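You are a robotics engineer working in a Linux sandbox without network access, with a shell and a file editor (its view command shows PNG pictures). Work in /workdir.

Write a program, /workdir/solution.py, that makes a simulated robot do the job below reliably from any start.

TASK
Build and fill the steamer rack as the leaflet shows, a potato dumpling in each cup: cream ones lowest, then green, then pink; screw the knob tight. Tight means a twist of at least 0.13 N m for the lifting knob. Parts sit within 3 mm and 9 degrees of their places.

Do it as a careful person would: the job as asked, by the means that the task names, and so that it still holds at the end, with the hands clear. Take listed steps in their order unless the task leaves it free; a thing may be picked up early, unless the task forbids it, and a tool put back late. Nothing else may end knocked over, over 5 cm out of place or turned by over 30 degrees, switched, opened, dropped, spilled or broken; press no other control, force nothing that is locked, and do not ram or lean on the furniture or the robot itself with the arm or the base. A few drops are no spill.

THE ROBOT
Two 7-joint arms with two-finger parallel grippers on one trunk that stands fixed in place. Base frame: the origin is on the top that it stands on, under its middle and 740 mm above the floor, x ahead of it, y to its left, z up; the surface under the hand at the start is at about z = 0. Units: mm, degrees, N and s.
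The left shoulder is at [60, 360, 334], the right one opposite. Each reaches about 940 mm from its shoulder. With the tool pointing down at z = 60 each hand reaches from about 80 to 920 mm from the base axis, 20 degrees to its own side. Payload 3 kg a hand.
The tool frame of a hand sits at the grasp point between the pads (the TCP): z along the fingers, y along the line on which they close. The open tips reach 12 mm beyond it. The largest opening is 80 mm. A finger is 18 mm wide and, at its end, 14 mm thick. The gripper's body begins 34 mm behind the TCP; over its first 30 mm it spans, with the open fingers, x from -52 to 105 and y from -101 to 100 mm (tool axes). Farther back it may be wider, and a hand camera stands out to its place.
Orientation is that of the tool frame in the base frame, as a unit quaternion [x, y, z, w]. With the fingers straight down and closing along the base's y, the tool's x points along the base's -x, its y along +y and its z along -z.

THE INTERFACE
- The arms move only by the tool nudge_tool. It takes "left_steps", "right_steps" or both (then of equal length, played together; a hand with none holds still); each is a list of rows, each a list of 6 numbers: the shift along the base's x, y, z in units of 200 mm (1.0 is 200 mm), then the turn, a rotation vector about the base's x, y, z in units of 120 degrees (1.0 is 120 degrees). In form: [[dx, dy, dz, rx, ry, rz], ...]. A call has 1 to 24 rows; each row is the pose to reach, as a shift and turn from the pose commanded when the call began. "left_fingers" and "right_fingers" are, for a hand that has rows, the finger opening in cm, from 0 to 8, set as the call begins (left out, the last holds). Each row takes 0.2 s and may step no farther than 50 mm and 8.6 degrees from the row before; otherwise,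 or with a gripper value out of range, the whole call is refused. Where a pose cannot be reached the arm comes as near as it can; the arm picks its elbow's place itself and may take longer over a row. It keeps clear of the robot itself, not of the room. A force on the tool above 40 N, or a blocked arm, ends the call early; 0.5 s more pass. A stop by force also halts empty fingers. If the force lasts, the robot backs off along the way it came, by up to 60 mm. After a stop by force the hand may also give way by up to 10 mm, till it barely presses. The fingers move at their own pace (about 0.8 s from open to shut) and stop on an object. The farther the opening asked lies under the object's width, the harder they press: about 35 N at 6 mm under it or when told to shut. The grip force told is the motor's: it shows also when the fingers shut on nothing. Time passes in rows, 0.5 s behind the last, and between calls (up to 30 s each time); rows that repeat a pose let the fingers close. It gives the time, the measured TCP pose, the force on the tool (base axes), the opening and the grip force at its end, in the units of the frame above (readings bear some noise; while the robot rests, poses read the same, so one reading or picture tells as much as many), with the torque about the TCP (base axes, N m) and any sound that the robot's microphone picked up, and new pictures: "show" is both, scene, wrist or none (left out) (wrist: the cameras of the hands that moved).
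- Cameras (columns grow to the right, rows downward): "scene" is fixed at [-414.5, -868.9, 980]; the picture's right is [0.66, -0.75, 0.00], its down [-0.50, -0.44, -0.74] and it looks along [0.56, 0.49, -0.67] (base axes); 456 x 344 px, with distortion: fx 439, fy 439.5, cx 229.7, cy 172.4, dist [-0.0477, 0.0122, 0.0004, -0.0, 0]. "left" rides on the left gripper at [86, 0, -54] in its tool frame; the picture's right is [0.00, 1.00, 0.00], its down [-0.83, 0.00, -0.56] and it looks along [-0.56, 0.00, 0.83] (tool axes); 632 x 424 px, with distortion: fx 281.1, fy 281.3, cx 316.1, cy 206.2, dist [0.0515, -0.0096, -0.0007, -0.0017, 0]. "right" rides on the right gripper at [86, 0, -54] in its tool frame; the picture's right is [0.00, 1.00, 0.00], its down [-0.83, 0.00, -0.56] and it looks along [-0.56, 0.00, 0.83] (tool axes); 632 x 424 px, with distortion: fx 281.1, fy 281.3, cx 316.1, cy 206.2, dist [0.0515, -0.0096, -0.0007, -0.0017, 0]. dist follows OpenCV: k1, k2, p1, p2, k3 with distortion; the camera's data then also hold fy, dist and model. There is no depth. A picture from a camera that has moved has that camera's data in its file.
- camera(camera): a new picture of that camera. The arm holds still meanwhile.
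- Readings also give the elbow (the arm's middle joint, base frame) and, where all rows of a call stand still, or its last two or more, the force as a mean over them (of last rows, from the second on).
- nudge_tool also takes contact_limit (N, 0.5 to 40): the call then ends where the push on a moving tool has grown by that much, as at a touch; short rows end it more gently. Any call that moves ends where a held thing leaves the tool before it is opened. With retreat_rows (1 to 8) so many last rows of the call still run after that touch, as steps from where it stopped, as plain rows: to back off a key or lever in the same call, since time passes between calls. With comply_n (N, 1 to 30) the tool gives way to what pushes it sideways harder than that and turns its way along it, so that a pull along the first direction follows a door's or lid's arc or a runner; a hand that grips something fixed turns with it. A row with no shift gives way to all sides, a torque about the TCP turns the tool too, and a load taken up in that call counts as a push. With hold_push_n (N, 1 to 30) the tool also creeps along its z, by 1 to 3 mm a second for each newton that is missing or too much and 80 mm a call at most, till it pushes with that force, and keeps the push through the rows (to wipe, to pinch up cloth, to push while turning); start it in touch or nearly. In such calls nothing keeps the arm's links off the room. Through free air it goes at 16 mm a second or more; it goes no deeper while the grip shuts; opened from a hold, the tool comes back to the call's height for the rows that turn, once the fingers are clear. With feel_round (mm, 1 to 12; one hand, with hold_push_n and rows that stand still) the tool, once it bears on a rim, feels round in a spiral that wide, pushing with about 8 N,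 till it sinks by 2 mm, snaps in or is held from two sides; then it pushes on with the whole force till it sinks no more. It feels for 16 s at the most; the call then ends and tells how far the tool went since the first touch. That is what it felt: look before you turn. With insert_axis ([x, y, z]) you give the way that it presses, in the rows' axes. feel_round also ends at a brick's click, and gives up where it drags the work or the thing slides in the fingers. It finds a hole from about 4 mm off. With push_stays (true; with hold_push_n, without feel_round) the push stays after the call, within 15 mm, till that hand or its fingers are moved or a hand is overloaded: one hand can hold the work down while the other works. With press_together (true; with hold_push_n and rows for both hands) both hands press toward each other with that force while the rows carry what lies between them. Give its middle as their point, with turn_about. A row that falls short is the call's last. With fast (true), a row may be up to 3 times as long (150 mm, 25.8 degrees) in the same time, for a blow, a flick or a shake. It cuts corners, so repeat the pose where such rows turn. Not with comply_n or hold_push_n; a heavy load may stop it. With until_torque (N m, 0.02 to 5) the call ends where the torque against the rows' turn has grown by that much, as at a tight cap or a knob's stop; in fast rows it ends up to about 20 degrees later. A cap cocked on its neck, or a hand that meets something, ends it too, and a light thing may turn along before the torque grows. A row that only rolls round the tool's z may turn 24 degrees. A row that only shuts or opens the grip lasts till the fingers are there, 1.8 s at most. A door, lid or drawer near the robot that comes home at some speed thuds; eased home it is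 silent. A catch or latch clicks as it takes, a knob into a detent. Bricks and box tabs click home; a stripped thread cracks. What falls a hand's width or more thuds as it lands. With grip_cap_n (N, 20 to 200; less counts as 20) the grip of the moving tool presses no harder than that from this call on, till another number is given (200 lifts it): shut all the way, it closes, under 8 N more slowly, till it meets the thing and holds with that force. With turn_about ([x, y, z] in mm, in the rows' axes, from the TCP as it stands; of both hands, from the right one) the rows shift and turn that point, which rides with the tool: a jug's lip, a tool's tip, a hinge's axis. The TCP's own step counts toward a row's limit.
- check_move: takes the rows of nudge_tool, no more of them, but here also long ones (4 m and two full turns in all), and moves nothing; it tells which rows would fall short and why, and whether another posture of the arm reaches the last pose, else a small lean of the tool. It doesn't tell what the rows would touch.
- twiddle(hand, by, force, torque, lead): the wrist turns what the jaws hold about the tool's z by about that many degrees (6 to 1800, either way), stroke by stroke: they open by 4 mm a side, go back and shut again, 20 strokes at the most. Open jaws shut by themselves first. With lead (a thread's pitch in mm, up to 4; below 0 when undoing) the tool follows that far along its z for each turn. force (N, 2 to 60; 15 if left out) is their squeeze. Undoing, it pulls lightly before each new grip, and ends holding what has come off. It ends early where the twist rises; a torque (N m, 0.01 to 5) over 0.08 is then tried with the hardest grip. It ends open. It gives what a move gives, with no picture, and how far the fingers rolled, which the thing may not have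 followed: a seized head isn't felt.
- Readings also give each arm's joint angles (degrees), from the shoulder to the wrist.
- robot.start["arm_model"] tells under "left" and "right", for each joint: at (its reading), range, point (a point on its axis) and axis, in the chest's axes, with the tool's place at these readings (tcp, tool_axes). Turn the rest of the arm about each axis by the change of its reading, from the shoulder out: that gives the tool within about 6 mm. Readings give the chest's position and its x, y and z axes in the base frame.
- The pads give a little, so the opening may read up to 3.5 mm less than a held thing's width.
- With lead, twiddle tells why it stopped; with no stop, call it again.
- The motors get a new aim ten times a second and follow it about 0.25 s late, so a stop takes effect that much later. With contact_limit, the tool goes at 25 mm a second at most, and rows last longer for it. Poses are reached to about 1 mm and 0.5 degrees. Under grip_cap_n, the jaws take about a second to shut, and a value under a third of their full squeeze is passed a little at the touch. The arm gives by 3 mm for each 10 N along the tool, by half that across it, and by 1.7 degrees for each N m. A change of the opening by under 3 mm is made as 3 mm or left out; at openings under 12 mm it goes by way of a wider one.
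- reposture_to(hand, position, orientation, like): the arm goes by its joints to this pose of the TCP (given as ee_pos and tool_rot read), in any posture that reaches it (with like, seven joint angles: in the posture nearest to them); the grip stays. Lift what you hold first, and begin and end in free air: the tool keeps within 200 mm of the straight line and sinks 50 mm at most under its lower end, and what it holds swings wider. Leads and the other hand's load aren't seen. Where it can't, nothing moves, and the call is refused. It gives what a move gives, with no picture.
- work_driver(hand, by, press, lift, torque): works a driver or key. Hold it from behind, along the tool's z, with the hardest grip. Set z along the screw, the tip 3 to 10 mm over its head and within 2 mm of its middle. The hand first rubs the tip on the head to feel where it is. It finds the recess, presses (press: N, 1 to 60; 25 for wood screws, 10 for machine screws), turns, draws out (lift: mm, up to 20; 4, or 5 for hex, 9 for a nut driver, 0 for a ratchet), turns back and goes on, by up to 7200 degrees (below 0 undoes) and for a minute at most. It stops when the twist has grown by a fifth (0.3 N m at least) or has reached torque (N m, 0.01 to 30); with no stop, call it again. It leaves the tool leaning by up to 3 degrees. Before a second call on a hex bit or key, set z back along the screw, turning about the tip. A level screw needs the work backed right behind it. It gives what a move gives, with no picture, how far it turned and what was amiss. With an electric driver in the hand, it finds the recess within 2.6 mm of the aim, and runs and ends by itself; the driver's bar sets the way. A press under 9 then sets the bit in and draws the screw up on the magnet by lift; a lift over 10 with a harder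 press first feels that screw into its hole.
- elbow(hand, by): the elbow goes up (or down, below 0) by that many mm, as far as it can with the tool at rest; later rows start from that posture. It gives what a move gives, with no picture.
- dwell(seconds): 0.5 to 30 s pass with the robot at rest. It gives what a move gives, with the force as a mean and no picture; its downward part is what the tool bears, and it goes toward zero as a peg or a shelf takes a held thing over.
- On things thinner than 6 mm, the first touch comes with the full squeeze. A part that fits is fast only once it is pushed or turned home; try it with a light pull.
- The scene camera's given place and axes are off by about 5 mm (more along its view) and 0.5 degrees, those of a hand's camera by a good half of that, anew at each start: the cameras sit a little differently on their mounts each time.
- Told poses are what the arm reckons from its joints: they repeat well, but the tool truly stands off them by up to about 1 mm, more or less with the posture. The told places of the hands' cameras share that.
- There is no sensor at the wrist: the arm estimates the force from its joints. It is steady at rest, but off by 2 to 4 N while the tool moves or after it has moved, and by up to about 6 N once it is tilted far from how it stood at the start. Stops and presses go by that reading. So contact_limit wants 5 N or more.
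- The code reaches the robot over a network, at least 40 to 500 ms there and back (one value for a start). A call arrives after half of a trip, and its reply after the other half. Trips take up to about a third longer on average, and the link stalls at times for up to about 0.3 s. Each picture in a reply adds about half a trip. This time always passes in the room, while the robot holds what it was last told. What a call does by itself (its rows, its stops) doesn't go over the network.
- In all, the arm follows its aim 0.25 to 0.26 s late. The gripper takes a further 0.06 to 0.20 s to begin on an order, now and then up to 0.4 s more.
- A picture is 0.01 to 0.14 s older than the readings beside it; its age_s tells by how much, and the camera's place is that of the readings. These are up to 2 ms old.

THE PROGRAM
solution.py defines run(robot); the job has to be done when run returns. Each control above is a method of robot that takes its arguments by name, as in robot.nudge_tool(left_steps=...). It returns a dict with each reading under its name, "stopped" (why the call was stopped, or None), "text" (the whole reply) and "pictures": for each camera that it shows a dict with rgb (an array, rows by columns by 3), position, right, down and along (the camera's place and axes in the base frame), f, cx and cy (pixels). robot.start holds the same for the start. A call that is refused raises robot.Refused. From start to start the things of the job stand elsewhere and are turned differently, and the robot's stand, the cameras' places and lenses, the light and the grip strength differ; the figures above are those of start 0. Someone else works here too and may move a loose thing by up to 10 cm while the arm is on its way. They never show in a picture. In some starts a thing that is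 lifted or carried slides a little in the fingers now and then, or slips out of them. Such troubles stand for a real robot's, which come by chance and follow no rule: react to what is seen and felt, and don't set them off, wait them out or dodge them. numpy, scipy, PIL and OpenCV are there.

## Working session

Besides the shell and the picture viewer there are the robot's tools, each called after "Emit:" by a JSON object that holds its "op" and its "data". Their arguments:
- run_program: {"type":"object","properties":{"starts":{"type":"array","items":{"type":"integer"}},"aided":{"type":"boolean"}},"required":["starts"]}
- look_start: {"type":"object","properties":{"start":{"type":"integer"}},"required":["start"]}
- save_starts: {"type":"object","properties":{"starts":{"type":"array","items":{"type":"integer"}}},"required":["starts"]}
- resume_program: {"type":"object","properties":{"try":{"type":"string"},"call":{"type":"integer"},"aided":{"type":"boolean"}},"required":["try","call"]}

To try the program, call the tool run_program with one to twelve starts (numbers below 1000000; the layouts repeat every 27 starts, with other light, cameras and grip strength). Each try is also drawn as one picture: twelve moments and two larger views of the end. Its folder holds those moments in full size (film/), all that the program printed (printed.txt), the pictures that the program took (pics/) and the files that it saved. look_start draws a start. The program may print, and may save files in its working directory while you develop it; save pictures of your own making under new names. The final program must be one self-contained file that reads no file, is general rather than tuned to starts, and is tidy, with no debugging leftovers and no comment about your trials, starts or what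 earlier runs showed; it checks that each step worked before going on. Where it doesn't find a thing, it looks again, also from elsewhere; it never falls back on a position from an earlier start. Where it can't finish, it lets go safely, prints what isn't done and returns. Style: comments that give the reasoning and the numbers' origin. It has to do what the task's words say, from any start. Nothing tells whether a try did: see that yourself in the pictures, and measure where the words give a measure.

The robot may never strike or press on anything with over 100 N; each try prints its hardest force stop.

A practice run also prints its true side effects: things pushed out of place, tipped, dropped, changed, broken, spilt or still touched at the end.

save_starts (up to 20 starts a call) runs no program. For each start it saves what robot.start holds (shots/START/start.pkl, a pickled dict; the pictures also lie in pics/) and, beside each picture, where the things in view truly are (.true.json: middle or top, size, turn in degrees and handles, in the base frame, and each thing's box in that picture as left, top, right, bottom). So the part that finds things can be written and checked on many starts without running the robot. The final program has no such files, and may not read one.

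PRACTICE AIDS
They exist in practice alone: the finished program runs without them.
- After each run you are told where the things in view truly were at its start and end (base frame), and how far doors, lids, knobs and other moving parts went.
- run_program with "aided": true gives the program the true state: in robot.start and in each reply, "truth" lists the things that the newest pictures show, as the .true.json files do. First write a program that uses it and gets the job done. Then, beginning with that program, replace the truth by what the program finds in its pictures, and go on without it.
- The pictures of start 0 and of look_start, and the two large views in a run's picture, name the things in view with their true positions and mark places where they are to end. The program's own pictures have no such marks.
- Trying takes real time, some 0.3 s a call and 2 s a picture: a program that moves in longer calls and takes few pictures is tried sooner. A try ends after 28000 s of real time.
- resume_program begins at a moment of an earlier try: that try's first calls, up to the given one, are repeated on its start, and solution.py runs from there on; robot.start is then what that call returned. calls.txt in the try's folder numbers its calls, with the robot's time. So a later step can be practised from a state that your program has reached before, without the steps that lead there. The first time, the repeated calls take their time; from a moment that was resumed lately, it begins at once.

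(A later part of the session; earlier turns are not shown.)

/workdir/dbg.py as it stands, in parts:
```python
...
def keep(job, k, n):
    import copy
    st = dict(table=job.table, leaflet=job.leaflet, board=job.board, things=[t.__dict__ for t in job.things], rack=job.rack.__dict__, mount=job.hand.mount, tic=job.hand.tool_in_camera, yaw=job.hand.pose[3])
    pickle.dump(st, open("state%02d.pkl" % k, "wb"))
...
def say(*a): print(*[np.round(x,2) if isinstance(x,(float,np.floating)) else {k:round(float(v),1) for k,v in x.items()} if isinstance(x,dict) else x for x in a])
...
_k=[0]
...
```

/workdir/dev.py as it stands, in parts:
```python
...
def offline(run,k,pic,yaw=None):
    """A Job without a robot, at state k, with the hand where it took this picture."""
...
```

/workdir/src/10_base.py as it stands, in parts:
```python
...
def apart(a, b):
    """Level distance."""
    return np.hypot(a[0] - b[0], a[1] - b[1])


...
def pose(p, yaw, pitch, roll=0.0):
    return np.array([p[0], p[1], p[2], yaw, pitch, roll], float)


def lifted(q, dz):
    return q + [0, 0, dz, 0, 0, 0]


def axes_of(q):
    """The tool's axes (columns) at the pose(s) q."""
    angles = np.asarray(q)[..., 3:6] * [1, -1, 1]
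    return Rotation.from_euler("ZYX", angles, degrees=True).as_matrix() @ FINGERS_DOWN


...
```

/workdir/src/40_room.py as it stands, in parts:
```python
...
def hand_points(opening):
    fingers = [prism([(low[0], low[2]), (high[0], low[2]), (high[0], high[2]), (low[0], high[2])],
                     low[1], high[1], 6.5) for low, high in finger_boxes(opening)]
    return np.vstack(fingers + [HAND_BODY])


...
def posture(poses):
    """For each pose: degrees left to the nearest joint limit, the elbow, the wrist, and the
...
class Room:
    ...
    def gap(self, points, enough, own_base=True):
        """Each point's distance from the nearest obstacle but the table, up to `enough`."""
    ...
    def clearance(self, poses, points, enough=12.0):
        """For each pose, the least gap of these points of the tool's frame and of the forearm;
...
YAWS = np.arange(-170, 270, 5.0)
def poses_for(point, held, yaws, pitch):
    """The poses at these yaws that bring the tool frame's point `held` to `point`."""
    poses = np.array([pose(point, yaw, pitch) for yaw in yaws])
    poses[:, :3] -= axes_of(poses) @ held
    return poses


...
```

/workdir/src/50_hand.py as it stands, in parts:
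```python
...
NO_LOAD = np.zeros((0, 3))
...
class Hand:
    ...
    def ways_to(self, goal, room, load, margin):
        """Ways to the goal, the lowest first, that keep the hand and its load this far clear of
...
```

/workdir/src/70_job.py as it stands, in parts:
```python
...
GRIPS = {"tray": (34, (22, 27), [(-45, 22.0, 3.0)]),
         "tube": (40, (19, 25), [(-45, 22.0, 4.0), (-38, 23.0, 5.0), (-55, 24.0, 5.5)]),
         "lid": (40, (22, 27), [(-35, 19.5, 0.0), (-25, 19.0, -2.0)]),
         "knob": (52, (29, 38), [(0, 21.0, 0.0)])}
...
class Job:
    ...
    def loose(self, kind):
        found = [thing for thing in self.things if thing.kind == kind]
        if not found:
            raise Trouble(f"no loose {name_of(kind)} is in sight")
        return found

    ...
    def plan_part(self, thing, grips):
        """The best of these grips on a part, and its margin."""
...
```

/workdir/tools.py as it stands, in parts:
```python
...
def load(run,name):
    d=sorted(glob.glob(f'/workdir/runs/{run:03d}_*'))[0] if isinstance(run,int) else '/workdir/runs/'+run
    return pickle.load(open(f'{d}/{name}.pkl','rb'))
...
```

```bash
cd /workdir; sed -n 331,730p src/70_job.py; cat dbg.py dev.py
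```

```text
        raise Trouble(f"there is no room to set the {name_of(hold.thing.kind)} down")

    def put_down(self, place):
        hand, hold = self.hand, self.hold
        self.travel(lifted(place, 20), 20)
        hand.feel_down(19.5)
        hold.thing.at = at_height(hand.point(hold.at), (place[:3] + axes_of(place) @ hold.at)[2])
        hold.thing.yaw = bearing((axes_of(hand.pose) @ hold.axes)[:, 0])
        self.things.append(hold.thing)
        self.let_go(hand.opening + 12)

    def still_holds(self):
        """A dumpling is too soft to be felt; its colour has to show between the pads."""
        kind = self.hold.thing.kind
        if kind not in COLOURS:
            return self.hand.opening > 15
        view = self.hand.look()
        core = view.project(self.hand.point(self.hold.middle) + ring(10, 0, 12))
        return colour_masks(look_up(view.tints(self.table), core))[kind].mean() > 0.6

    def check_load(self):
        if self.hold and not self.still_holds():
            raise Trouble(f"the {name_of(self.hold.thing.kind)} has slipped out of the fingers")

    def check_hold(self, view):
        """Measures how the held thing sits in the fingers."""
        thing = self.hold.thing
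        at, axes = expected = self.hold.seen_from(view)
        if thing.kind == "tray":
            fit = fit_tray(view, at, axes, 2)
            at, axes = (fit.origin, fit.axes) if fit else (None, None)
        elif thing.kind in COLOURS:
            rise = DUMPLING_H / 2 * axes[:, 2]
            middle = fit_dumpling(view, view.tints(self.table), at + rise, thing.kind)
            at = None if middle is None else middle - rise
        elif thing.kind == "knob":
            at = fit_neck(view, at)
        elif thing.kind == "lid":
            top = LID_TOP * axes[:, 2]
            hole, yaw, clearness = fit_square([view], at + top, [(HOLE_HALF, (at + top)[2])], 2.4)
            say('   square', clearness)
            at = hole - top if clearness > 1.4 else None
            axes = spin(wrap(yaw - bearing(axes[:, 0]), 90)) @ axes
        else:
            top = TUBE_H * axes[:, 2]
            end, clearness = fit_rings(view, at + top, (TUBE_BORE, TUBE_R), 5)
            say('   rings', clearness)
            at = end - top if clearness > 1.5 else None
        if at is None:
            raise Trouble(f"the {name_of(thing.kind)} is not in the fingers as it was")
        say('   in hand', at - expected[0], np.degrees(Rotation.from_matrix(axes @ expected[1].T).as_rotvec()))
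        self.hold = Hold(thing, view.tcp, view.tool_axes, at, axes)

    def let_go(self, opening):
        self.hand.fingers(opening)
        self.hold, self.threaded = None, False

    # ------------------------------------------------------------ parts on the post

    def lowest_on_post(self, poses):
        """Of these poses with a part on its seat, the best one, raised as far as it takes
        for the camera to stay above the post; the part slides down the rest by itself."""
        room = self.room()
        for rest in range(0, 60, 3):
            best, margin = best_of(lifted(poses, rest), room, HAND_BODY,
                                   POST_TOP + 8 - self.rack.seat - rest)
            if margin > 2:
                return best, rest
        raise Trouble("the hand has no room at the post")

    def thread(self, kind):
        """Sets the held part on the post and lowers it."""
        hand, rack = self.hand, self.rack
        yaws = np.arange(0, 360, 10.0) if kind == "tube" else rack.yaw + np.arange(4) * 90
        lowest, rest = self.lowest_on_post(self.hold.poses(at_height(rack.post, rack.seat), yaws))
        part_yaw = bearing((axes_of(lowest) @ self.hold.axes)[:, 0])
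        say('   lowest', lowest, rest)

        def over(z):
            return self.hold.carry(at_height(rack.post, z), part_yaw, lowest[3])

        def underside():
            return hand.point(self.hold.at)[2]

        self.travel(over(POST_TOP + 8), POST_TOP + 8 - rack.seat - rest)
        self.check_hold(hand.look())
        hand.go(over(POST_TOP + 3), stride=5)
        hand.centre(self.hold.at, at_height(rack.post, POST_TOP + 3), 0.8)
        if hand.feel_down(POST_TOP - POST_SHOULDER):
            raise Trouble(f"the {kind} met the stud")
        for _ in range(4):
            view = hand.look()
            self.check_hold(view)
            studs = find_studs(view, rack.post, 2.5)
            say('   stud', [s - rack.post for s in studs], hand.point(self.hold.at) - rack.post)
            if studs:
                rack.post = at_height(min(studs, key=lambda stud: apart(stud, rack.post)), 0)
            elif not self.troubles:
                raise Trouble("the stud does not show in the hole")
            hand.centre(self.hold.at, at_height(rack.post, POST_SHOULDER + 3), 0.35)
            # Small circles on the way down let the chamfer guide the part in.
            row = np.arange(1, 24)
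            size = 1.4 * np.clip(np.minimum(row, 22 - row) / 2, 0, 1)
            self.threaded = True
            stopped = hand.shift(size[:, None] * heading(60.0 * row)
                                 - np.outer(np.minimum(row / 22, 1) * 9, UP), contact_limit=12)
            self.check_hold(hand.look())
            say('   wiggled', stopped, hand.point(self.hold.at) - rack.post, hand.force)
            if underside() < POST_SHOULDER - 3:
                break
            self.threaded = False
            hand.go(over(POST_SHOULDER + 3), stride=2)
        else:
            raise Trouble(f"the {kind} catches on the post's shoulder")
        # The post keeps the part level, so from here on the hand only goes down.
        hand.shift(np.outer([1, 1, 1], at_height(rack.post - hand.point(self.hold.at), 0)))
        stopped = hand.follow([lifted(hand.pose, rack.seat + rest + 0.5 - underside())],
                              stride=5, contact_limit=10)
        say('   lowered', stopped, hand.point(self.hold.at) - rack.post, hand.force)

    def is_seated(self, kind):
        """Whether a part of this kind lies on the rack's seat."""
        hand, rack = self.hand, self.rack
        seat = at_height(rack.post, rack.seat)
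        if kind == "tray":
            self.travel(self.eye_at(at_height(seat + 20 * heading(rack.yaw), 330), -30))
            fit = fit_tray(hand.look(), seat, spin(rack.yaw), 3)
            if fit:
                say('   seated', fit.origin - seat, wrap(fit.yaw - rack.yaw, 90), fit.tilt)
            if not fit or np.linalg.norm(fit.origin - seat) > 2.5 or fit.tilt > 4:
                return False
            rack.twist, rack.filled = wrap(fit.yaw - rack.yaw, 90), set()
            return True
        if kind == "knob":
            return self.look_at_knob() is not None
        way = rack.yaw + 90 * np.round((bearing(seat - SHOULDER) - rack.yaw) / 90)
        self.travel(hand.aimed_at(seat, 290 - rack.seat / 2, way, 0))
        view = hand.look()
        if kind == "tube":
            return tube_shows(view, seat + TUBE_H * UP, way)
        rim, clearness = fit_rings(view, seat + PLATE * UP, (LID_R,), 3)
        say('   lid', rim - seat, clearness)
        return clearness > 1.4 and np.linalg.norm(rim - seat - PLATE * UP) < 4

    def add_part(self, kind):
        if kind != "tube":
            self.find_post()
        self.take_part(kind)
        self.thread(kind)
        self.let_go(GRIPS[kind][0])
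        if not self.is_seated(kind):
            raise Trouble(f"the {kind} is not on its seat")
        self.rack.parts.append(kind)

    # ------------------------------------------------------------ dumplings

    def plan_dumpling(self, colour):
        """The next cup, its dumpling, and the poses to take it and to set it down.

        A dumpling stays upright if both poses have the same pitch. The cups on the robot's
        side and the dumplings near its shoulder allow few pitches, so all are matched up."""
        rack, dumplings = self.rack, self.loose(colour)
        # One that lies astray on the tray is in the way, and so goes first.
        dumplings = [d for d in dumplings if d.at[2] > BOARD_TOP][:1] or dumplings
        room = self.room(dumplings[0] if len(dumplings) == 1 else None)
        grips = {(dumpling, pitch): self.plan_grip(dumpling, pitch)
                 for dumpling in dumplings for pitch in DUMPLING_PITCHES}
        cups, plans = sorted(set(range(4)) - rack.filled), {}
        for cup in cups:
            places = {pitch: best_of(self.over_cup(rack.cups()[cup], dumpling_in_hand(pitch), YAWS, pitch),
                                     room, hand_points(46), OVER_POST - rack.floor - 30)
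                      for pitch in DUMPLING_PITCHES}
            for dumpling in dumplings:
                options = [(min(here, there, 7) + (here + there) / 20 - abs(lean - pitch) / 4
                            - abs(pitch + 25) / 60 - abs(place[3] - grip[3]) / 300, grip, place)
                           for lean, (place, there) in places.items()
                           for (other, pitch), (grip, here) in grips.items()
                           if other is dumpling and min(here, there) > 1 and abs(lean - pitch) < 30]
                plans[cup, dumpling] = max(options, key=lambda o: o[0], default=(-50, None, None))
        count = min(len(cups), len(dumplings))
        matches = [list(zip(order, chosen)) for order in permutations(cups, count)
                   for chosen in combinations(dumplings, count)]
        match = max(matches, key=lambda pairs: sum(-np.exp(-plans[pair][0] / 3) for pair in pairs))
        # The easiest goes first: that makes room round the others.
        cup, dumpling = max(match, key=lambda pair: plans[pair][0])
        if plans[cup, dumpling][1] is None:
            raise Trouble("no dumpling can be brought to an empty cup")
        say('   margins', np.array([plans[p][0] for p in match]))
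        return cup, dumpling, *plans[cup, dumpling][1:]

    def plan_grip(self, dumpling, pitch):
        poses = poses_for(dumpling.at + DUMPLING_H / 2 * UP, dumpling_in_hand(pitch), YAWS, pitch)
        if dumpling.at[2] > BOARD_TOP:
            poses[:, 2] = self.rack.floor + CUP_TOP + finger_depth(pitch) + 3
        return best_of(poses, self.room(dumpling), hand_points(52), 50)

    def find_cup(self, view, cup):
        """The cup's middle as seen from here; a turn of the hand shifts it by a mm or two."""
        rack = self.rack
        for centre in cup_centres(find_dots(view, at_height(rack.post, rack.floor), np.eye(3))):
            if apart(centre, rack.cups()[cup]) < 5:
                say('   dots', centre - rack.cups()[cup])
                return centre
        say('   NO DOTS')
        if apart(self.find_rack(view), rack.post) > 5:
            raise Trouble("the rack has been moved")
        return rack.cups()[cup]

    def over_cup(self, middle, held, yaws, pitch):
        """Poses with this point of the tool's frame over a cup's middle and the fingertips
        12 mm above its rim."""
        poses = poses_for(middle, held, yaws, pitch)
        poses[:, 2] = self.rack.floor + CUP_TOP + finger_depth(pitch) + 12
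        return poses

    def in_cups(self, view):
        """The cups in which a dumpling of the right colour sits, and the dumplings astray."""
        rack, filled, astray = self.rack, set(), []
        for colour, at in find_dumplings(view, self.table, rack.floor + DOT_Z):
            misses = [apart(at, cup) for cup in rack.cups()]
            say('   cup', colour, min(misses)) if min(misses) < 40 else None
            if colour == rack.colour and min(misses) < 4.5:
                filled.add(int(np.argmin(misses)))
            elif colour == rack.colour and apart(at, rack.post) < TRAY_R:
                astray.append(Thing(colour, at))
        return filled, astray

    def count_cups(self, view):
        self.rack.filled, astray = self.in_cups(view)
        self.things = [thing for thing in self.things if thing.at[2] <= BOARD_TOP] + astray

    def add_dumpling(self, colour):
        hand, rack = self.hand, self.rack
        cup, dumpling, grip, place = self.plan_dumpling(colour)
        say('   plan', cup, dumpling.at, grip, place)
        self.take(dumpling, lambda: self.plan_grip(dumpling, grip[4]))
        self.travel(lifted(place, OVER_POST - place[2]), OVER_POST - place[2])
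        view = hand.look()
        self.check_hold(view)
        middle = self.find_cup(view, cup)
        hand.go(place, stride=20)
        self.check_hold(hand.look())
        place = self.over_cup(middle, self.hold.middle, [place[3]], place[4])[0]
        hand.centre(np.zeros(3), place[:3] - 4 * UP, 0.6)
        hand.shift(np.outer([2, 4, 6, 6, 6], -UP))
        self.let_go(46)
        hand.go(lifted(hand.pose, 45), stride=15)
        if cup not in self.in_cups(hand.look())[0]:
            raise Trouble("the dumpling is not in its cup")
        rack.filled.add(cup)
        if len(rack.filled) == 4:
            self.count_cups(self.look_down_on_rack())
            if len(rack.filled) < 4:
                raise Trouble("a cup is empty again")

    # ------------------------------------------------------------ the knob

    def look_at_knob(self):
        """The knob's gap, seen from 30 degrees above the level so that its head hides nothing."""
        self.travel(self.eye_at(at_height(self.rack.post, POST_SHOULDER), 26, 170))
        return knob_gap(self.hand.look(), self.rack.post)

    def add_knob(self):
        """Sets the knob on the stud, which enters it by 7 mm before the thread begins."""
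        hand, rack = self.hand, self.rack
        self.take_part("knob")
        above = at_height(rack.post, POST_TOP + 8)
        self.travel(best_of(self.hold.poses(above, np.arange(0, 360, 10.0)), self.room(),
                            HAND_BODY, 20)[0], 16)
        hand.centre(self.hold.at, above - 5 * UP, 0.4)
        if not hand.feel_down(14):
            raise Trouble("the knob did not meet the stud")
        say('   knob', hand.point(self.hold.at) - rack.post)
        if hand.point(self.hold.at)[2] > POST_TOP - 5:
            hand.nudge([hand.pose] * 3, hold_push_n=6, feel_round=4)
            say('   felt', hand.point(self.hold.at) - rack.post)
        if hand.point(self.hold.at)[2] > POST_TOP - 5:
            raise Trouble("the knob does not go over the stud")
        self.let_go(GRIPS["knob"][0])
        rack.parts.append("knob")

    def tighten(self):
        """Screws the knob down, with the hand's axis on the post's so as not to drag the rack."""
        hand, rack = self.hand, self.rack
        gap = self.look_at_knob()
        if gap is None:
            raise Trouble("the knob is not on the stud")
        yaw = bearing(rack.post - SHOULDER) + 30
        hand.fingers(GRIPS["knob"][0])
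        self.travel(pose(at_height(rack.post, POST_TOP + KNOB_H + 20), yaw, 0), 40)
        for twist in TWISTS:
            middle, _ = fit_rings(hand.look(), at_height(rack.post, rack.rim[1]), (LID_R,), 12)
            say('   lid', middle - rack.post, _)
            if apart(middle, rack.post) > 5:
                raise Trouble("the rack has been moved")
            rack.post = at_height(middle, 0)
            grip = at_height(middle, KNOB_SEAT + max(gap, 0) + 20)
            hand.go(pose(grip, yaw, 0), stride=12, contact_limit=10)
            hand.centre(np.zeros(3), grip, 0.4)
            reply = hand.note(self.robot.twiddle(hand=hand.side, by=1000, force=20, torque=twist,
                                                 lead=THREAD_PITCH))
            say('   twiddled', hand.pose - np.r_[rack.post, 0, 0, 0], reply["stopped"], reply["fingers rolled"], reply["strokes"])
            gap -= reply["fingers rolled"] / 360 * THREAD_PITCH
            stop = reply["stopped"] or ""
            if stop:
                break
        if "twist" in stop and gap < 1.5:
            reply = hand.note(self.robot.twiddle(hand=hand.side, by=20, force=20, torque=LAST_TWIST))
            say('   last', reply["stopped"], reply["fingers rolled"], reply["strokes"])
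        gap = self.look_at_knob()
        if "twist" not in stop or gap is None or gap > 1.5:
            raise Trouble("the knob has not come tight on its seat")
        rack.tight = True

    # ------------------------------------------------------------ the whole

    def prepare(self):
        # The left hand starts over the work; it is not needed and waits out of the way.
        self.left.go(pose([380, 480, 500], 0, 0))
        views = self.survey()
        self.calibrate()
        for view in views:
            view.remount(self.hand.mount)
        self.take_stock(views)
        self.find_post()

    def step(self):
        kind = self.rack.next
        if kind in COLOURS:
            self.add_dumpling(kind)
        elif kind == "knob":
            self.add_knob()
        elif kind == "twist":
            self.tighten()
        else:
            if kind == "tray":
                self.stand_rack()
            self.add_part(kind)

    def free_hand(self):
        """Puts what the hand still holds back where it came from; a part that is round
        the post would jam if pulled, and is left to slide down."""
        hand = self.hand
        if self.hold and not self.threaded and self.still_holds():
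            self.put_down(self.taken_at)
        elif self.hold or hand.grip > 1:
            self.let_go(max(hand.opening + 12, 34))

    def recover(self):
        """Frees the hand and looks at everything anew."""
        rack = self.rack
        self.shunned += [] if self.goal is None else [self.goal]
        self.rack_in_doubt = True
        self.free_hand()
        view = self.look_down_on_rack()
        self.rack_in_doubt = False
        self.survey()
        if "knob" not in rack.parts:
            self.find_post()
        if rack.parts and "lid" not in rack.parts:
            self.count_cups(view)
        # A part that left the fingers over the post may have found its seat all the same.
        if rack.next in STACK and self.is_seated(rack.next):
            rack.parts.append(rack.next)

    def work(self):
        """Does step after step; gives up after six troubles in a row."""
        ready = False
        while self.rack.next and self.troubles < 6:
            try:
                if not ready:
                    self.prepare()
                    ready = True
                elif self.troubles:
                    self.recover()
                self.goal = None
                mark(self)
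                if self.rack.next:
                    self.step()
                self.troubles = 0
            except (Trouble, self.robot.Refused) as trouble:
                print("Looking again:", trouble)
                mark(self)
                self.troubles += 1

    def withdraw(self):
        try:
            self.free_hand()
            if self.rack.post is not None:
                self.travel(self.eye_at(at_height(self.rack.post, 420), -20))
        except (Trouble, self.robot.Refused):
            self.hand.follow([lifted(self.hand.pose, 100)], opening=80)


def run(robot):
    job = Job(robot)
    job.work()
    job.withdraw()
    if job.rack.next:
        print("Not done: the leaflet's steps from the", name_of(job.rack.next), "on.")

# ---- development only
import pickle
np.set_printoptions(suppress=True, precision=2, linewidth=200)
_look = Hand.look
_count = [0]
def look(self, name=None):
    r = self.robot.camera(camera=self.side); p = dict(r["pictures"][self.side])
    p.update(width=self.opening, truth=r.get("truth"), mount=self.mount, tic=self.tool_in_camera)
    _count[0] += 1
    name = name or "%03d" % _count[0]
    pickle.dump(p, open(name + ".pkl", "wb"))
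    v = View(p, self.mount, self.tool_in_camera, self.opening); v.truth = r.get("truth"); v.name = name
    return v
Hand.look = look
def sh(H, tag): print(tag, H.pose, "F", H.force, "w", H.opening, H.grip)
def truth(v, k): return [t for t in v.truth if k in t["name"]]
def tr(v, *ks):
    for k in ks:
        for t in truth(v, k): print("     T", t["name"], t["centre"], t["yaw"], t["tilt"])
def prime(robot):
    s = dict(robot.dwell(seconds=0.5)); p = robot.camera(camera="right")["pictures"]["right"]
    s["pictures"] = dict(right=p, left=p); robot.start = s
class Counted:
    def __init__(s, robot): s._r = robot; s.n = 0; s.t = 0; s.start = robot.start; s.Refused = robot.Refused
    def __getattr__(s, k):
        f = getattr(s._r, k)
        def g(**a):
            s.n += 1; r = f(**a)
            if isinstance(r, dict) and k != "check_move":
                x = {q: v for q, v in r.items() if not q.startswith(("left", "right", "chest", "stopped in", "stops so")) and q not in ("t", "taken", "text", "pictures", "truth", "fingers rolled", "strokes") and v is not None}
                if x and not (list(x) == ["stopped"] and "contact_limit" in a and "force" in x["stopped"]): print("  !", s.n, k, r.get("t"), str(x)[:260])
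                if "t" in r: s.t = r["t"]
                if "right_elbow" in r:
                    s.last = r
                    open("arm.txt", "a").write(" ".join("%.3f" % v for v in [s.n, s.t, *r["right_ee_pos"], *r["right_tool_rot"], *r["right_joint angles"], *r["right_elbow"], r["right_width"], r["right_grasp_force"], *r["right_wrist_force"]]) + "\n")
            elif k == "check_move" and "fall short" in r["text"]: open("refused.txt", "a").write("%d %s\n" % (s.n, r["text"][:700].replace("\n", " ")))
            return r
        return g
def keep(job, k, n):
    import copy
    st = dict(table=job.table, leaflet=job.leaflet, board=job.board, things=[t.__dict__ for t in job.things], rack=job.rack.__dict__, mount=job.hand.mount, tic=job.hand.tool_in_camera, yaw=job.hand.pose[3])
    pickle.dump(st, open("state%02d.pkl" % k, "wb"))
def restore(robot, st):
    prime(robot); job = Job(robot)
    job.table, job.leaflet, job.board = st["table"], st["leaflet"], st["board"]
    job.shunned=[]; job.things = [Thing(**t) for t in st["things"]]; job.rack.__dict__.update(st["rack"])
    job.hand.mount, job.hand.tool_in_camera = st["mount"], st["tic"]; job.hand.pose[3] = st["yaw"] + wrap(job.hand.pose[3] - st["yaw"])
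    return job
def say(*a): print(*[np.round(x,2) if isinstance(x,(float,np.floating)) else {k:round(float(v),1) for k,v in x.items()} if isinstance(x,dict) else x for x in a])
import time
_k=[0]
def mark(job):
    keep(job,_k[0],0); print('#',_k[0],job.rack.next,'call',job.robot.n,'pic',_count[0],'t',job.robot.t,'cpu',int(time.process_time())); _k[0]+=1
_run=run
def run(robot): _run(Counted(robot))
import glob, pickle, os, sys
from tools import load, save, plane
exec(''.join(open(f).read() for f in sorted(glob.glob('/workdir/src/[0-9]*.py'))))
np.set_printoptions(suppress=True,precision=2,linewidth=170)
_s=pickle.load(open('/workdir/shots/0/start.pkl','rb')); _p=_s['pictures']['right']; _A=camera_axes(_p)
TIC=(_A.T@(np.array(_s['right_ee_pos'])-_p['position']),_A.T@Rotation.from_quat(_s['right_tool_rot']).as_matrix())
def V(run,name,mount=np.zeros(6)):
    p=load(run,name); v=View(p,mount,TIC,p['width']); v.rgb=p['rgb']; v.truth=p.get('truth'); v.pic=p; return v
R7=['007_start%d'%s for s in (29,34,39,44,49)]
def u8(a,lo,hi): return (np.clip((np.nan_to_num(a)-lo)/(hi-lo),0,1)*255).astype(np.uint8)
def W(run,name):
    p=load(run,name); v=View(p,p['mount'],p['tic'],p['width']); v.rgb=p['rgb']; v.truth=p.get('truth'); v.pic=p; return v
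from PIL import Image
def show(ims,name='a',cols=2):
    ims=[i if i.ndim==3 else np.dstack([i]*3) for i in ims]
    h=max(i.shape[0] for i in ims); w=max(i.shape[1] for i in ims)
    ims=[np.pad(i,((0,h-i.shape[0]),(0,w-i.shape[1]),(0,0))) for i in ims]
    while len(ims)%cols: ims.append(np.zeros_like(ims[0]))
    Image.fromarray(np.vstack([np.hstack(ims[k:k+cols]) for k in range(0,len(ims),cols)])).save('/workdir/v/%s.png'%name)
def crop(v,p,half=60,z=3):
    c=v.project(p); M=np.array([[z,0,-z*(c[0]-half)],[0,z,-z*(c[1]-half)]],float)
    return cv2.warpAffine(v.rgb,M,(2*half*z,2*half*z),flags=cv2.INTER_CUBIC)
say=print
def offline(run,k,pic,yaw=None):
    """A Job without a robot, at state k, with the hand where it took this picture."""
    st=pickle.load(open('/workdir/runs/%s/state%02d.pkl'%(run,k),'rb')); job=Job.__new__(Job)
    job.table,job.leaflet,job.board=st['table'],st['leaflet'],st['board']; job.shunned=[]; job.rack_in_doubt=False; job.hold=None
    job.things=[Thing(**t) for t in st['things']]; job.rack=Rack(); job.rack.__dict__.update(st['rack'])
    h=job.hand=Hand.__new__(Hand); h.mount,h.tool_in_camera=st['mount'],st['tic']; v=W(run,pic)
    h.pose=pose_from(v.tcp,v.tool_axes,st['yaw'] if yaw is None else yaw); h.opening=v.pic['width']
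    return job
```

```bash
cd /workdir; python - <<'E'
s=open('dbg.py').read()
s=s.replace('import pickle\n','import pickle\n_print=print\ndef log(*a): _print(*a, file=open("log.txt","a"))\ndef print(*a): log(*a); _print(*[str(x)[:90] for x in a])\n',1)
s=s.replace('print("  !"','log("  !"').replace("def say(*a): print(","def say(*a): log(").replace("keep(job,_k[0],0); print(","keep(job,_k[0],0); log(")
open('dbg.py','w').write(s)
E
cat > lg.sh <<'E'
#!/bin/bash
# lg.sh RUN [width]: condensed log
f=runs/$1/log.txt; [ -f $f ] || f=runs/$1/printed.txt
grep -v "{'taken'\|{\"right joints\|{\"left joints" $f | sed "s/; the commanded pose.*//; s/  */ /g" | cut -c1-${2:-150}
E
./lg.sh 032_start64 | tail -40; cat runs/032_start64/refused.txt | cut -c1-300 | tail -5
```

```text
 post [-0.5 -0.1 0. ] -0.24
# 29 knob call 734 pic 185 t 1008.9 cpu 97
 seen knob [ 521.53 -384.3 0. ] [0.86 1.27 0. ] 0.0
 grip [ 521.53 -384.3 22. 35. 12. 0. ] [-0.23 -0.2 -0.1 ] 35.1 38.4 11.0
 in hand [-1.24 -0.18 0. ] [0. 0. 0.]
 aside [245.95 38.78 0. ] 120.0 [246.65 38.05 21.9 -10.27 11.98 0.22] 9.38
Looking again: there is no clear way
# 30 knob call 743 pic 187 t 1021.8 cpu 100
 post [0.1 0.2 0. ] -0.42
# 31 knob call 771 pic 195 t 1059.7 cpu 105
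 seen knob [ 521.91 -384.45 0. ] [3.08 1.47 0. ] 0.0
 grip [ 521.91 -384.45 22. 35. 12. 0. ] [-0.41 -0.35 0. ] 35.1 37.9 11.0
 in hand [-1.4 -0.34 0. ] [0. 0. 0.]
 aside [245.95 38.78 0. ] 120.0 [245.7 39.73 22. 140.03 12.24 -0.13] 4.69
Looking again: there is no clear way
# 32 knob call 781 pic 197 t 1073.8 cpu 108
 post [ 0. -0.1 0. ] -1.08
 gap [9.34 9.21 9.09 9.04 2.79 9.77 9.53 9.51 9.5 9.55] -0.11
# 33 knob call 809 pic 205 t 1114.5 cpu 112
Looking again: no loose knob is in sight
# 34 knob call 809 pic 205 t 1114.5 cpu 112
 post [-0.1 0.1 0. ] 1.2
 gap [ 9.85 10.18 10.2 9.98 9.58 10.47 10.52 10.16 10.04 9.95] -0.09
# 35 knob call 833 pic 213 t 1141.2 cpu 117
 seen knob [ 521.56 -384.41 0. ] [1.49 1.01 0. ] 0.0
 grip [ 521.56 -384.41 22. 35. 12. 0. ] [-0.26 0.21 -0.4 ] 35.1 38.5 11.0
 in hand [-1.21 0.28 0. ] [0. 0. 0.]
 aside [245.95 38.78 0. ] 120.0 [245.33 39.5 21.6 169.76 11.66 -0.04] 7.31
Looking again: there is no clear way
# 36 knob call 842 pic 215 t 1154.1 cpu 120
 post [-0.1 -0.2 0. ] 0.61
 gap [ 9.86 4.45 4.42 10.15 9.95 9.69 11.08 9.68] -0.11
# 37 knob call 870 pic 223 t 1193.3 cpu 125
 seen knob [ 521.53 -383.52 0. ] [3.52 1.43 0. ] 0.0
 grip [ 521.53 -383.52 22. 35. 12. 0. ] [ 0.27 -0.28 0.3 ] 35.1 38.1 11.0
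 in hand [-0.48 -0.11 0. ] [0. 0. 0.]
 aside [245.95 38.78 0. ] 120.0 [246.63 38.41 22.3 20.13 12.13 -0.11] 2.21
Looking again: there is no clear way
# 38 knob call 880 pic 225 t 1207.2 cpu 127
Not done: the leaflet's steps from the knob on.cat: runs/032_start64/refused.txt: No such file or directory
```

```bash
cd /workdir; ./lg.sh 032_start55 | tail -30;  ./lg.sh 032_start65 | tail -30; ls runs/032_start55 | head -30
```

```text
 in hand [ 0. -0.01 0.04] [ 0.08 -0.06 -0. ]
 stud [array([ 0.08, -0.39, 189. ])] [ -0.02 -0.33 176.88]
 in hand [0.04 0. 0.01] [ 0.1 -0.13 0.06]
 wiggled None [ 0.25 0.44 167.48] [ 3.2 -0.8 -2.5]
 lowered None [ 0.29 0.45 74.87] [ 4.8 1.3 -1.3]
 seated [-0.29 0.34 0.22] 0.12 0.07
# 1 tube call 80 pic 22 t 131.5 cpu 12
Looking again: there is no clear way
# 2 tube call 81 pic 22 t 134.2 cpu 14
 post [0. 0.5 0. ] 0.23
# 3 tube call 105 pic 30 t 169.5 cpu 19
Looking again: there is no clear way
# 4 tube call 105 pic 30 t 169.5 cpu 21
 post [-0.1 -0.1 0. ] 0.09
# 5 tube call 129 pic 38 t 206.0 cpu 26
Looking again: there is no clear way
# 6 tube call 129 pic 38 t 206.0 cpu 28
 post [0.1 0. 0. ] -0.29
# 7 tube call 153 pic 46 t 243.9 cpu 33
Looking again: there is no clear way
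# 8 tube call 153 pic 46 t 243.9 cpu 35
 post [-0.1 0. 0. ] 0.16
# 9 tube call 177 pic 54 t 280.9 cpu 40
Looking again: there is no clear way
# 10 tube call 177 pic 54 t 280.9 cpu 42
 post [-0.1 0. 0. ] 0.06
# 11 tube call 201 pic 62 t 317.2 cpu 47
Looking again: there is no clear way
# 12 tube call 201 pic 62 t 317.2 cpu 48
Not done: the leaflet's steps from the tube on.
 in hand [-0. 0. -0.04] [-0.04 0.07 0. ]
 stud [array([ 0.06, -0.44, 189. ])] [ -0.49 -0.11 176.58]
 in hand [ 0.03 -0.01 0.06] [ 0.11 -0.14 -0.02]
 wiggled None [ -0.02 0.52 168.54] [ 2.4 -0.9 -3.2]
 lowered None [ 0.28 0.02 76.54] [ 3.1 -1.3 -2.4]
 seated [-0.54 0.01 -0.07] -0.19 0.13
# 8 tube call 284 pic 66 t 408.0 cpu 38
Looking again: there is no clear way
# 9 tube call 285 pic 66 t 410.1 cpu 40
 post [-0.1 0.2 0. ] -0.32
# 10 tube call 309 pic 74 t 439.4 cpu 45
Looking again: there is no clear way
# 11 tube call 309 pic 74 t 439.4 cpu 46
 post [0. 0.4 0. ] -0.02
# 12 tube call 333 pic 82 t 469.6 cpu 51
Looking again: there is no clear way
# 13 tube call 333 pic 82 t 469.6 cpu 53
 post [ 0. -0.1 0. ] -0.17
# 14 tube call 357 pic 90 t 500.8 cpu 58
Looking again: there is no clear way
# 15 tube call 357 pic 90 t 500.8 cpu 60
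 post [0.1 0. 0. ] 0.17
# 16 tube call 381 pic 98 t 531.6 cpu 65
Looking again: there is no clear way
# 17 tube call 381 pic 98 t 531.6 cpu 66
 post [-0.1 -0.1 0. ] -0.13
# 18 tube call 405 pic 106 t 562.1 cpu 72
Looking again: there is no clear way
# 19 tube call 405 pic 106 t 562.1 cpu 73
Not done: the leaflet's steps from the tube on.
001.pkl
002.pkl
003.pkl
004.pkl
005.pkl
006.pkl
007.pkl
008.pkl
009.pkl
010.pkl
011.pkl
012.pkl
013.pkl
014.pkl
015.pkl
016.pkl
017.pkl
018.pkl
019.pkl
020.pkl
021.pkl
022.pkl
023.pkl
024.pkl
025.pkl
026.pkl
027.pkl
028.pkl
029.pkl
030.pkl
```

```bash
cd /workdir
cat > t20.py <<'E'
from dev import *
job=offline('032_start55',1,'022')
print(job.hand.pose, job.rack.post, [ (t.kind,t.at) for t in job.things if t.kind=='tube'])
things=sorted(job.loose('tube'),key=lambda t:apart(t.at,job.rack.post))
for t in things:
    g,m=job.plan_part(t,GRIPS['tube'][2]); print(t.at,g,m)
    room=job.room(); pts=hand_points(40)
    poses=np.array([lifted(g,dz) for dz in range(0,300,20)])
    print(posture(poses)[0]); print(room.clearance(poses,pts,16))
    print(len(list(islice(job.hand.ways_to(lifted(g,32),room,NO_LOAD,6),3))))
poses=np.array([lifted(job.hand.pose,dz) for dz in range(0,300,20)])
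print(posture(poses)[0]); print(room.clearance(poses,pts,16))
E
python t20.py
```

```text
[ 397.55 -118.87  239.61   64.71  -30.53   -0.06] [ 362.24 -172.17    0.  ] [('tube', array([ 261.37, -312.38,    0.  ])), ('tube', array([ 206.19, -159.54,    0.  ])), ('tube', array([ 192.14, -208.32,    0.  ]))]
[ 206.19 -159.54    0.  ] [ 204.48 -154.85   23.    110.    -38.      0.  ] 10.561813367542555
[11.   11.   11.   11.   10.78 10.22 10.39 10.82 11.   11.   11.   11.   11.   11.   11.  ]
[  8.75   8.75   6.59   0.37   0.37  -5.89  -5.89  -5.89 -12.18 -12.18 -18.5  -18.5  -18.5  -18.5  -24.83]
0
[ 261.37 -312.38    0.  ] [ 262.06 -308.45   22.     80.    -45.      0.  ] 6.719224070183984
[11.    9.07  7.39  6.    6.15  5.95  6.04  6.41  6.37  6.07  6.23  7.62  9.24 10.61 11.  ]
[ 6.72  6.72  6.72  7.63  8.06 11.95 16.   16.   16.   16.   16.   16.   16.   16.   16.  ]
3
[ 192.14 -208.32    0.  ] [ 195.68 -204.79   23.     45.    -38.      0.  ] 7.632151690138407
[11.   10.86 10.03  9.45  9.14  9.09  9.31  9.79 10.53 11.   11.   11.   11.   11.   11.  ]
[ 7.63  8.75 10.2  13.33 16.   16.   16.   16.   16.   16.   16.   16.   16.   16.   16.  ]
3
[11. 11. 11. 11. 11. 11. 11. 11. 11. 11. 11. 11. 11. 11. 11.]
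[16. 16. 16. 16. 16. 16. 16. 16. 16. 16. 16. 16. 16. 16. 16.]
```

```bash
cd /workdir; cat > t20.py <<'E'
from dev import *
job=offline('032_start55',1,'022')
t=sorted(job.loose('tube'),key=lambda t:apart(t.at,job.rack.post))[0]
g,m=job.plan_part(t,GRIPS['tube'][2])
poses=np.array([lifted(g,dz) for dz in range(0,300,40)])
sp,el,wr,si=posture(poses)
for a in zip(el,wr,si): print(*a)
job=offline('032_start64',29,'187')
print([(t.kind,t.at) for t in job.things], job.leaflet, job.rack.post)
k=job.loose('knob')[0]
print(job.plan_part(k,GRIPS['knob'][2]))
poses=poses_for(k.at,np.array([0,0,21.]),YAWS[::4],0)
room=job.room(k)
print(posture(poses)[0]); print(room.clearance(poses,hand_points(52)))
print([round(room.gap(hand_points(52)@axes_of(q).T+q[:3],12).min(),1) for q in poses])
print(posture(poses)[2])
E
python t20.py; python - <<'E'
import pickle
s=pickle.load(open('/workdir/shots/0/start.pkl','rb'))
print(s['arm_model'].keys()); print(s['arm_model']['right'])
E
```

```text
[ 112.87 -202.49  615.17] [ 172.87 -103.81  239.77] [-0.97 -0.24 -0.09]
[  99.64 -248.65  638.45] [ 166.9  -105.09  279.11] [-0.98 -0.18 -0.13]
[  84.33 -295.98  653.33] [ 160.9  -106.02  318.2 ] [-0.98 -0.12 -0.17]
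[  67.17 -340.73  659.94] [ 154.9  -106.62  357.03] [-0.98 -0.07 -0.21]
[  48.75 -379.68  659.8 ] [ 148.92 -106.86  395.61] [-0.97 -0.01 -0.25]
[  29.78 -410.89  655.18] [ 143.01 -106.75  433.95] [-0.96  0.05 -0.29]
[  40.09 -442.8   649.29] [ 143.01 -106.75  473.95] [-0.96  0.05 -0.29]
[  21.75 -458.08  643.16] [ 137.18 -106.3   512.06] [-0.94  0.1  -0.33]
[('knob', array([ 520.67, -385.57,    0.  ]))] (array([ 611.09, -163.  ,    0.  ]), array([1.  , 0.02, 0.  ]), np.float64(245.0)) [ 386.79 -199.47    0.  ]
(array([ 520.67, -385.57,   21.  ,   25.  ,    0.  ,    0.  ]), np.float64(1.0))
[-51.82 -31.82 -11.82   8.18  11.    11.    11.    11.    11.    11.    11.    11.    11.    11.    11.    11.    11.    11.     1.82 -18.18 -38.18 -58.18]
[-99. -99. -99.   1.   1.   1.   1.   1.   1.   1.   1.   1.   1.   1.   1.   1.   1.   1.   1. -99. -99. -99.]
[np.float64(12.0), np.float64(12.0), np.float64(12.0), np.float64(12.0), np.float64(12.0), np.float64(12.0), np.float64(12.0), np.float64(12.0), np.float64(12.0), np.float64(12.0), np.float64(12.0), np.float64(12.0), np.float64(12.0), np.float64(12.0), np.float64(12.0), np.float64(12.0), np.float64(12.0), np.float64(12.0), np.float64(12.0), np.float64(12.0), np.float64(12.0), np.float64(12.0)]
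[[ 432.72 -382.5   228.  ]
 [ 433.15 -394.77  228.  ]
 [ 436.98 -358.38  228.  ]
 [ 432.72 -382.5   228.  ]
 [ 432.72 -382.5   228.  ]
 [ 432.72 -382.5   228.  ]
 [ 432.72 -382.5   228.  ]
 [ 432.72 -382.5   228.  ]
 [ 432.72 -382.5   228.  ]
 [ 432.72 -382.5   228.  ]
 [ 432.72 -382.5   228.  ]
 [ 432.72 -382.5   228.  ]
 [ 432.72 -382.5   228.  ]
 [ 432.72 -382.5   228.  ]
 [ 432.72 -382.5   228.  ]
 [ 432.72 -382.5   228.  ]
 [ 432.72 -382.5   228.  ]
 [ 432.72 -382.5   228.  ]
 [ 432.72 -382.5   228.  ]
 [ 433.15 -394.77  228.  ]
 [ 436.98 -358.38  228.  ]
 [ 432.72 -382.5   228.  ]]
dict_keys(['left', 'right'])
{'at': [-30.45, -25.17, 0.88, 149.19, 0.48, 55.97, -29.84], 'range': [[-164.0, 164.0], [-99.0, 99.0], [-164.0, 164.0], [6.0, 174.0], [-164.0, 164.0], [-33.0, 179.0], [-209.0, 119.0]], 'point': [[60.0, -360.0, 0.0], [60.0, -360.0, 0.0], [-55.8, -291.9, 286.0], [9.2, -328.6, 321.1], [325.4, -509.8, 174.6], [325.4, -509.8, 174.6], [401.7, -553.7, 67.6]], 'axis': [[0.0, 0.0, 1.0], [0.5068, 0.8621, 0.0], [-0.3666, 0.2155, 0.9051], [0.4948, 0.869, -0.0065], [0.7184, -0.4132, -0.5596], [0.4989, 0.8667, 0.0005], [0.0003, 0.0004, -1.0]], 'slides': [False, False, False, False, False, False, False], 'tcp': [401.7, -553.6, -32.4], 'tool_axes': [[-1.0, 0.0015, -0.0003], [0.0015, 1.0, 0.0004], [0.0003, 0.0004, -1.0]]}
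```

View /workdir/start0/pics/000_scene.png

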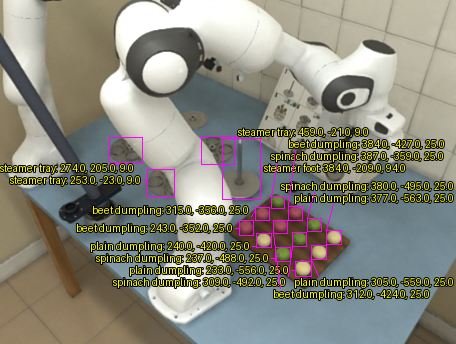

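```bash
cd /workdir; ls runs/032_start60 | grep -v pkl; ls runs/032_start60/film; ls runs/032_start60/pics | head -5; python -c "
from PIL import Image; import glob
for f in sorted(glob.glob('runs/032_start60/film/*'))[-3:]: print(f, Image.open(f).size)"
```

```text
arm.txt
calls.txt
film
film.png
pics
printed.txt
solution.py
00_0s.png
01_43s.png
02_81s.png
03_123s.png
04_178s.png
05_249s.png
06_387s.png
07_535s.png
08_700s.png
09_822s.png
10_963s.png
11_1201s.png
000_left.json
000_left.png
000_right.json
000_right.png
000_scene.json
runs/032_start60/film/09_822s.png (640, 400)
runs/032_start60/film/10_963s.png (640, 400)
runs/032_start60/film/11_1201s.png (640, 400)
```

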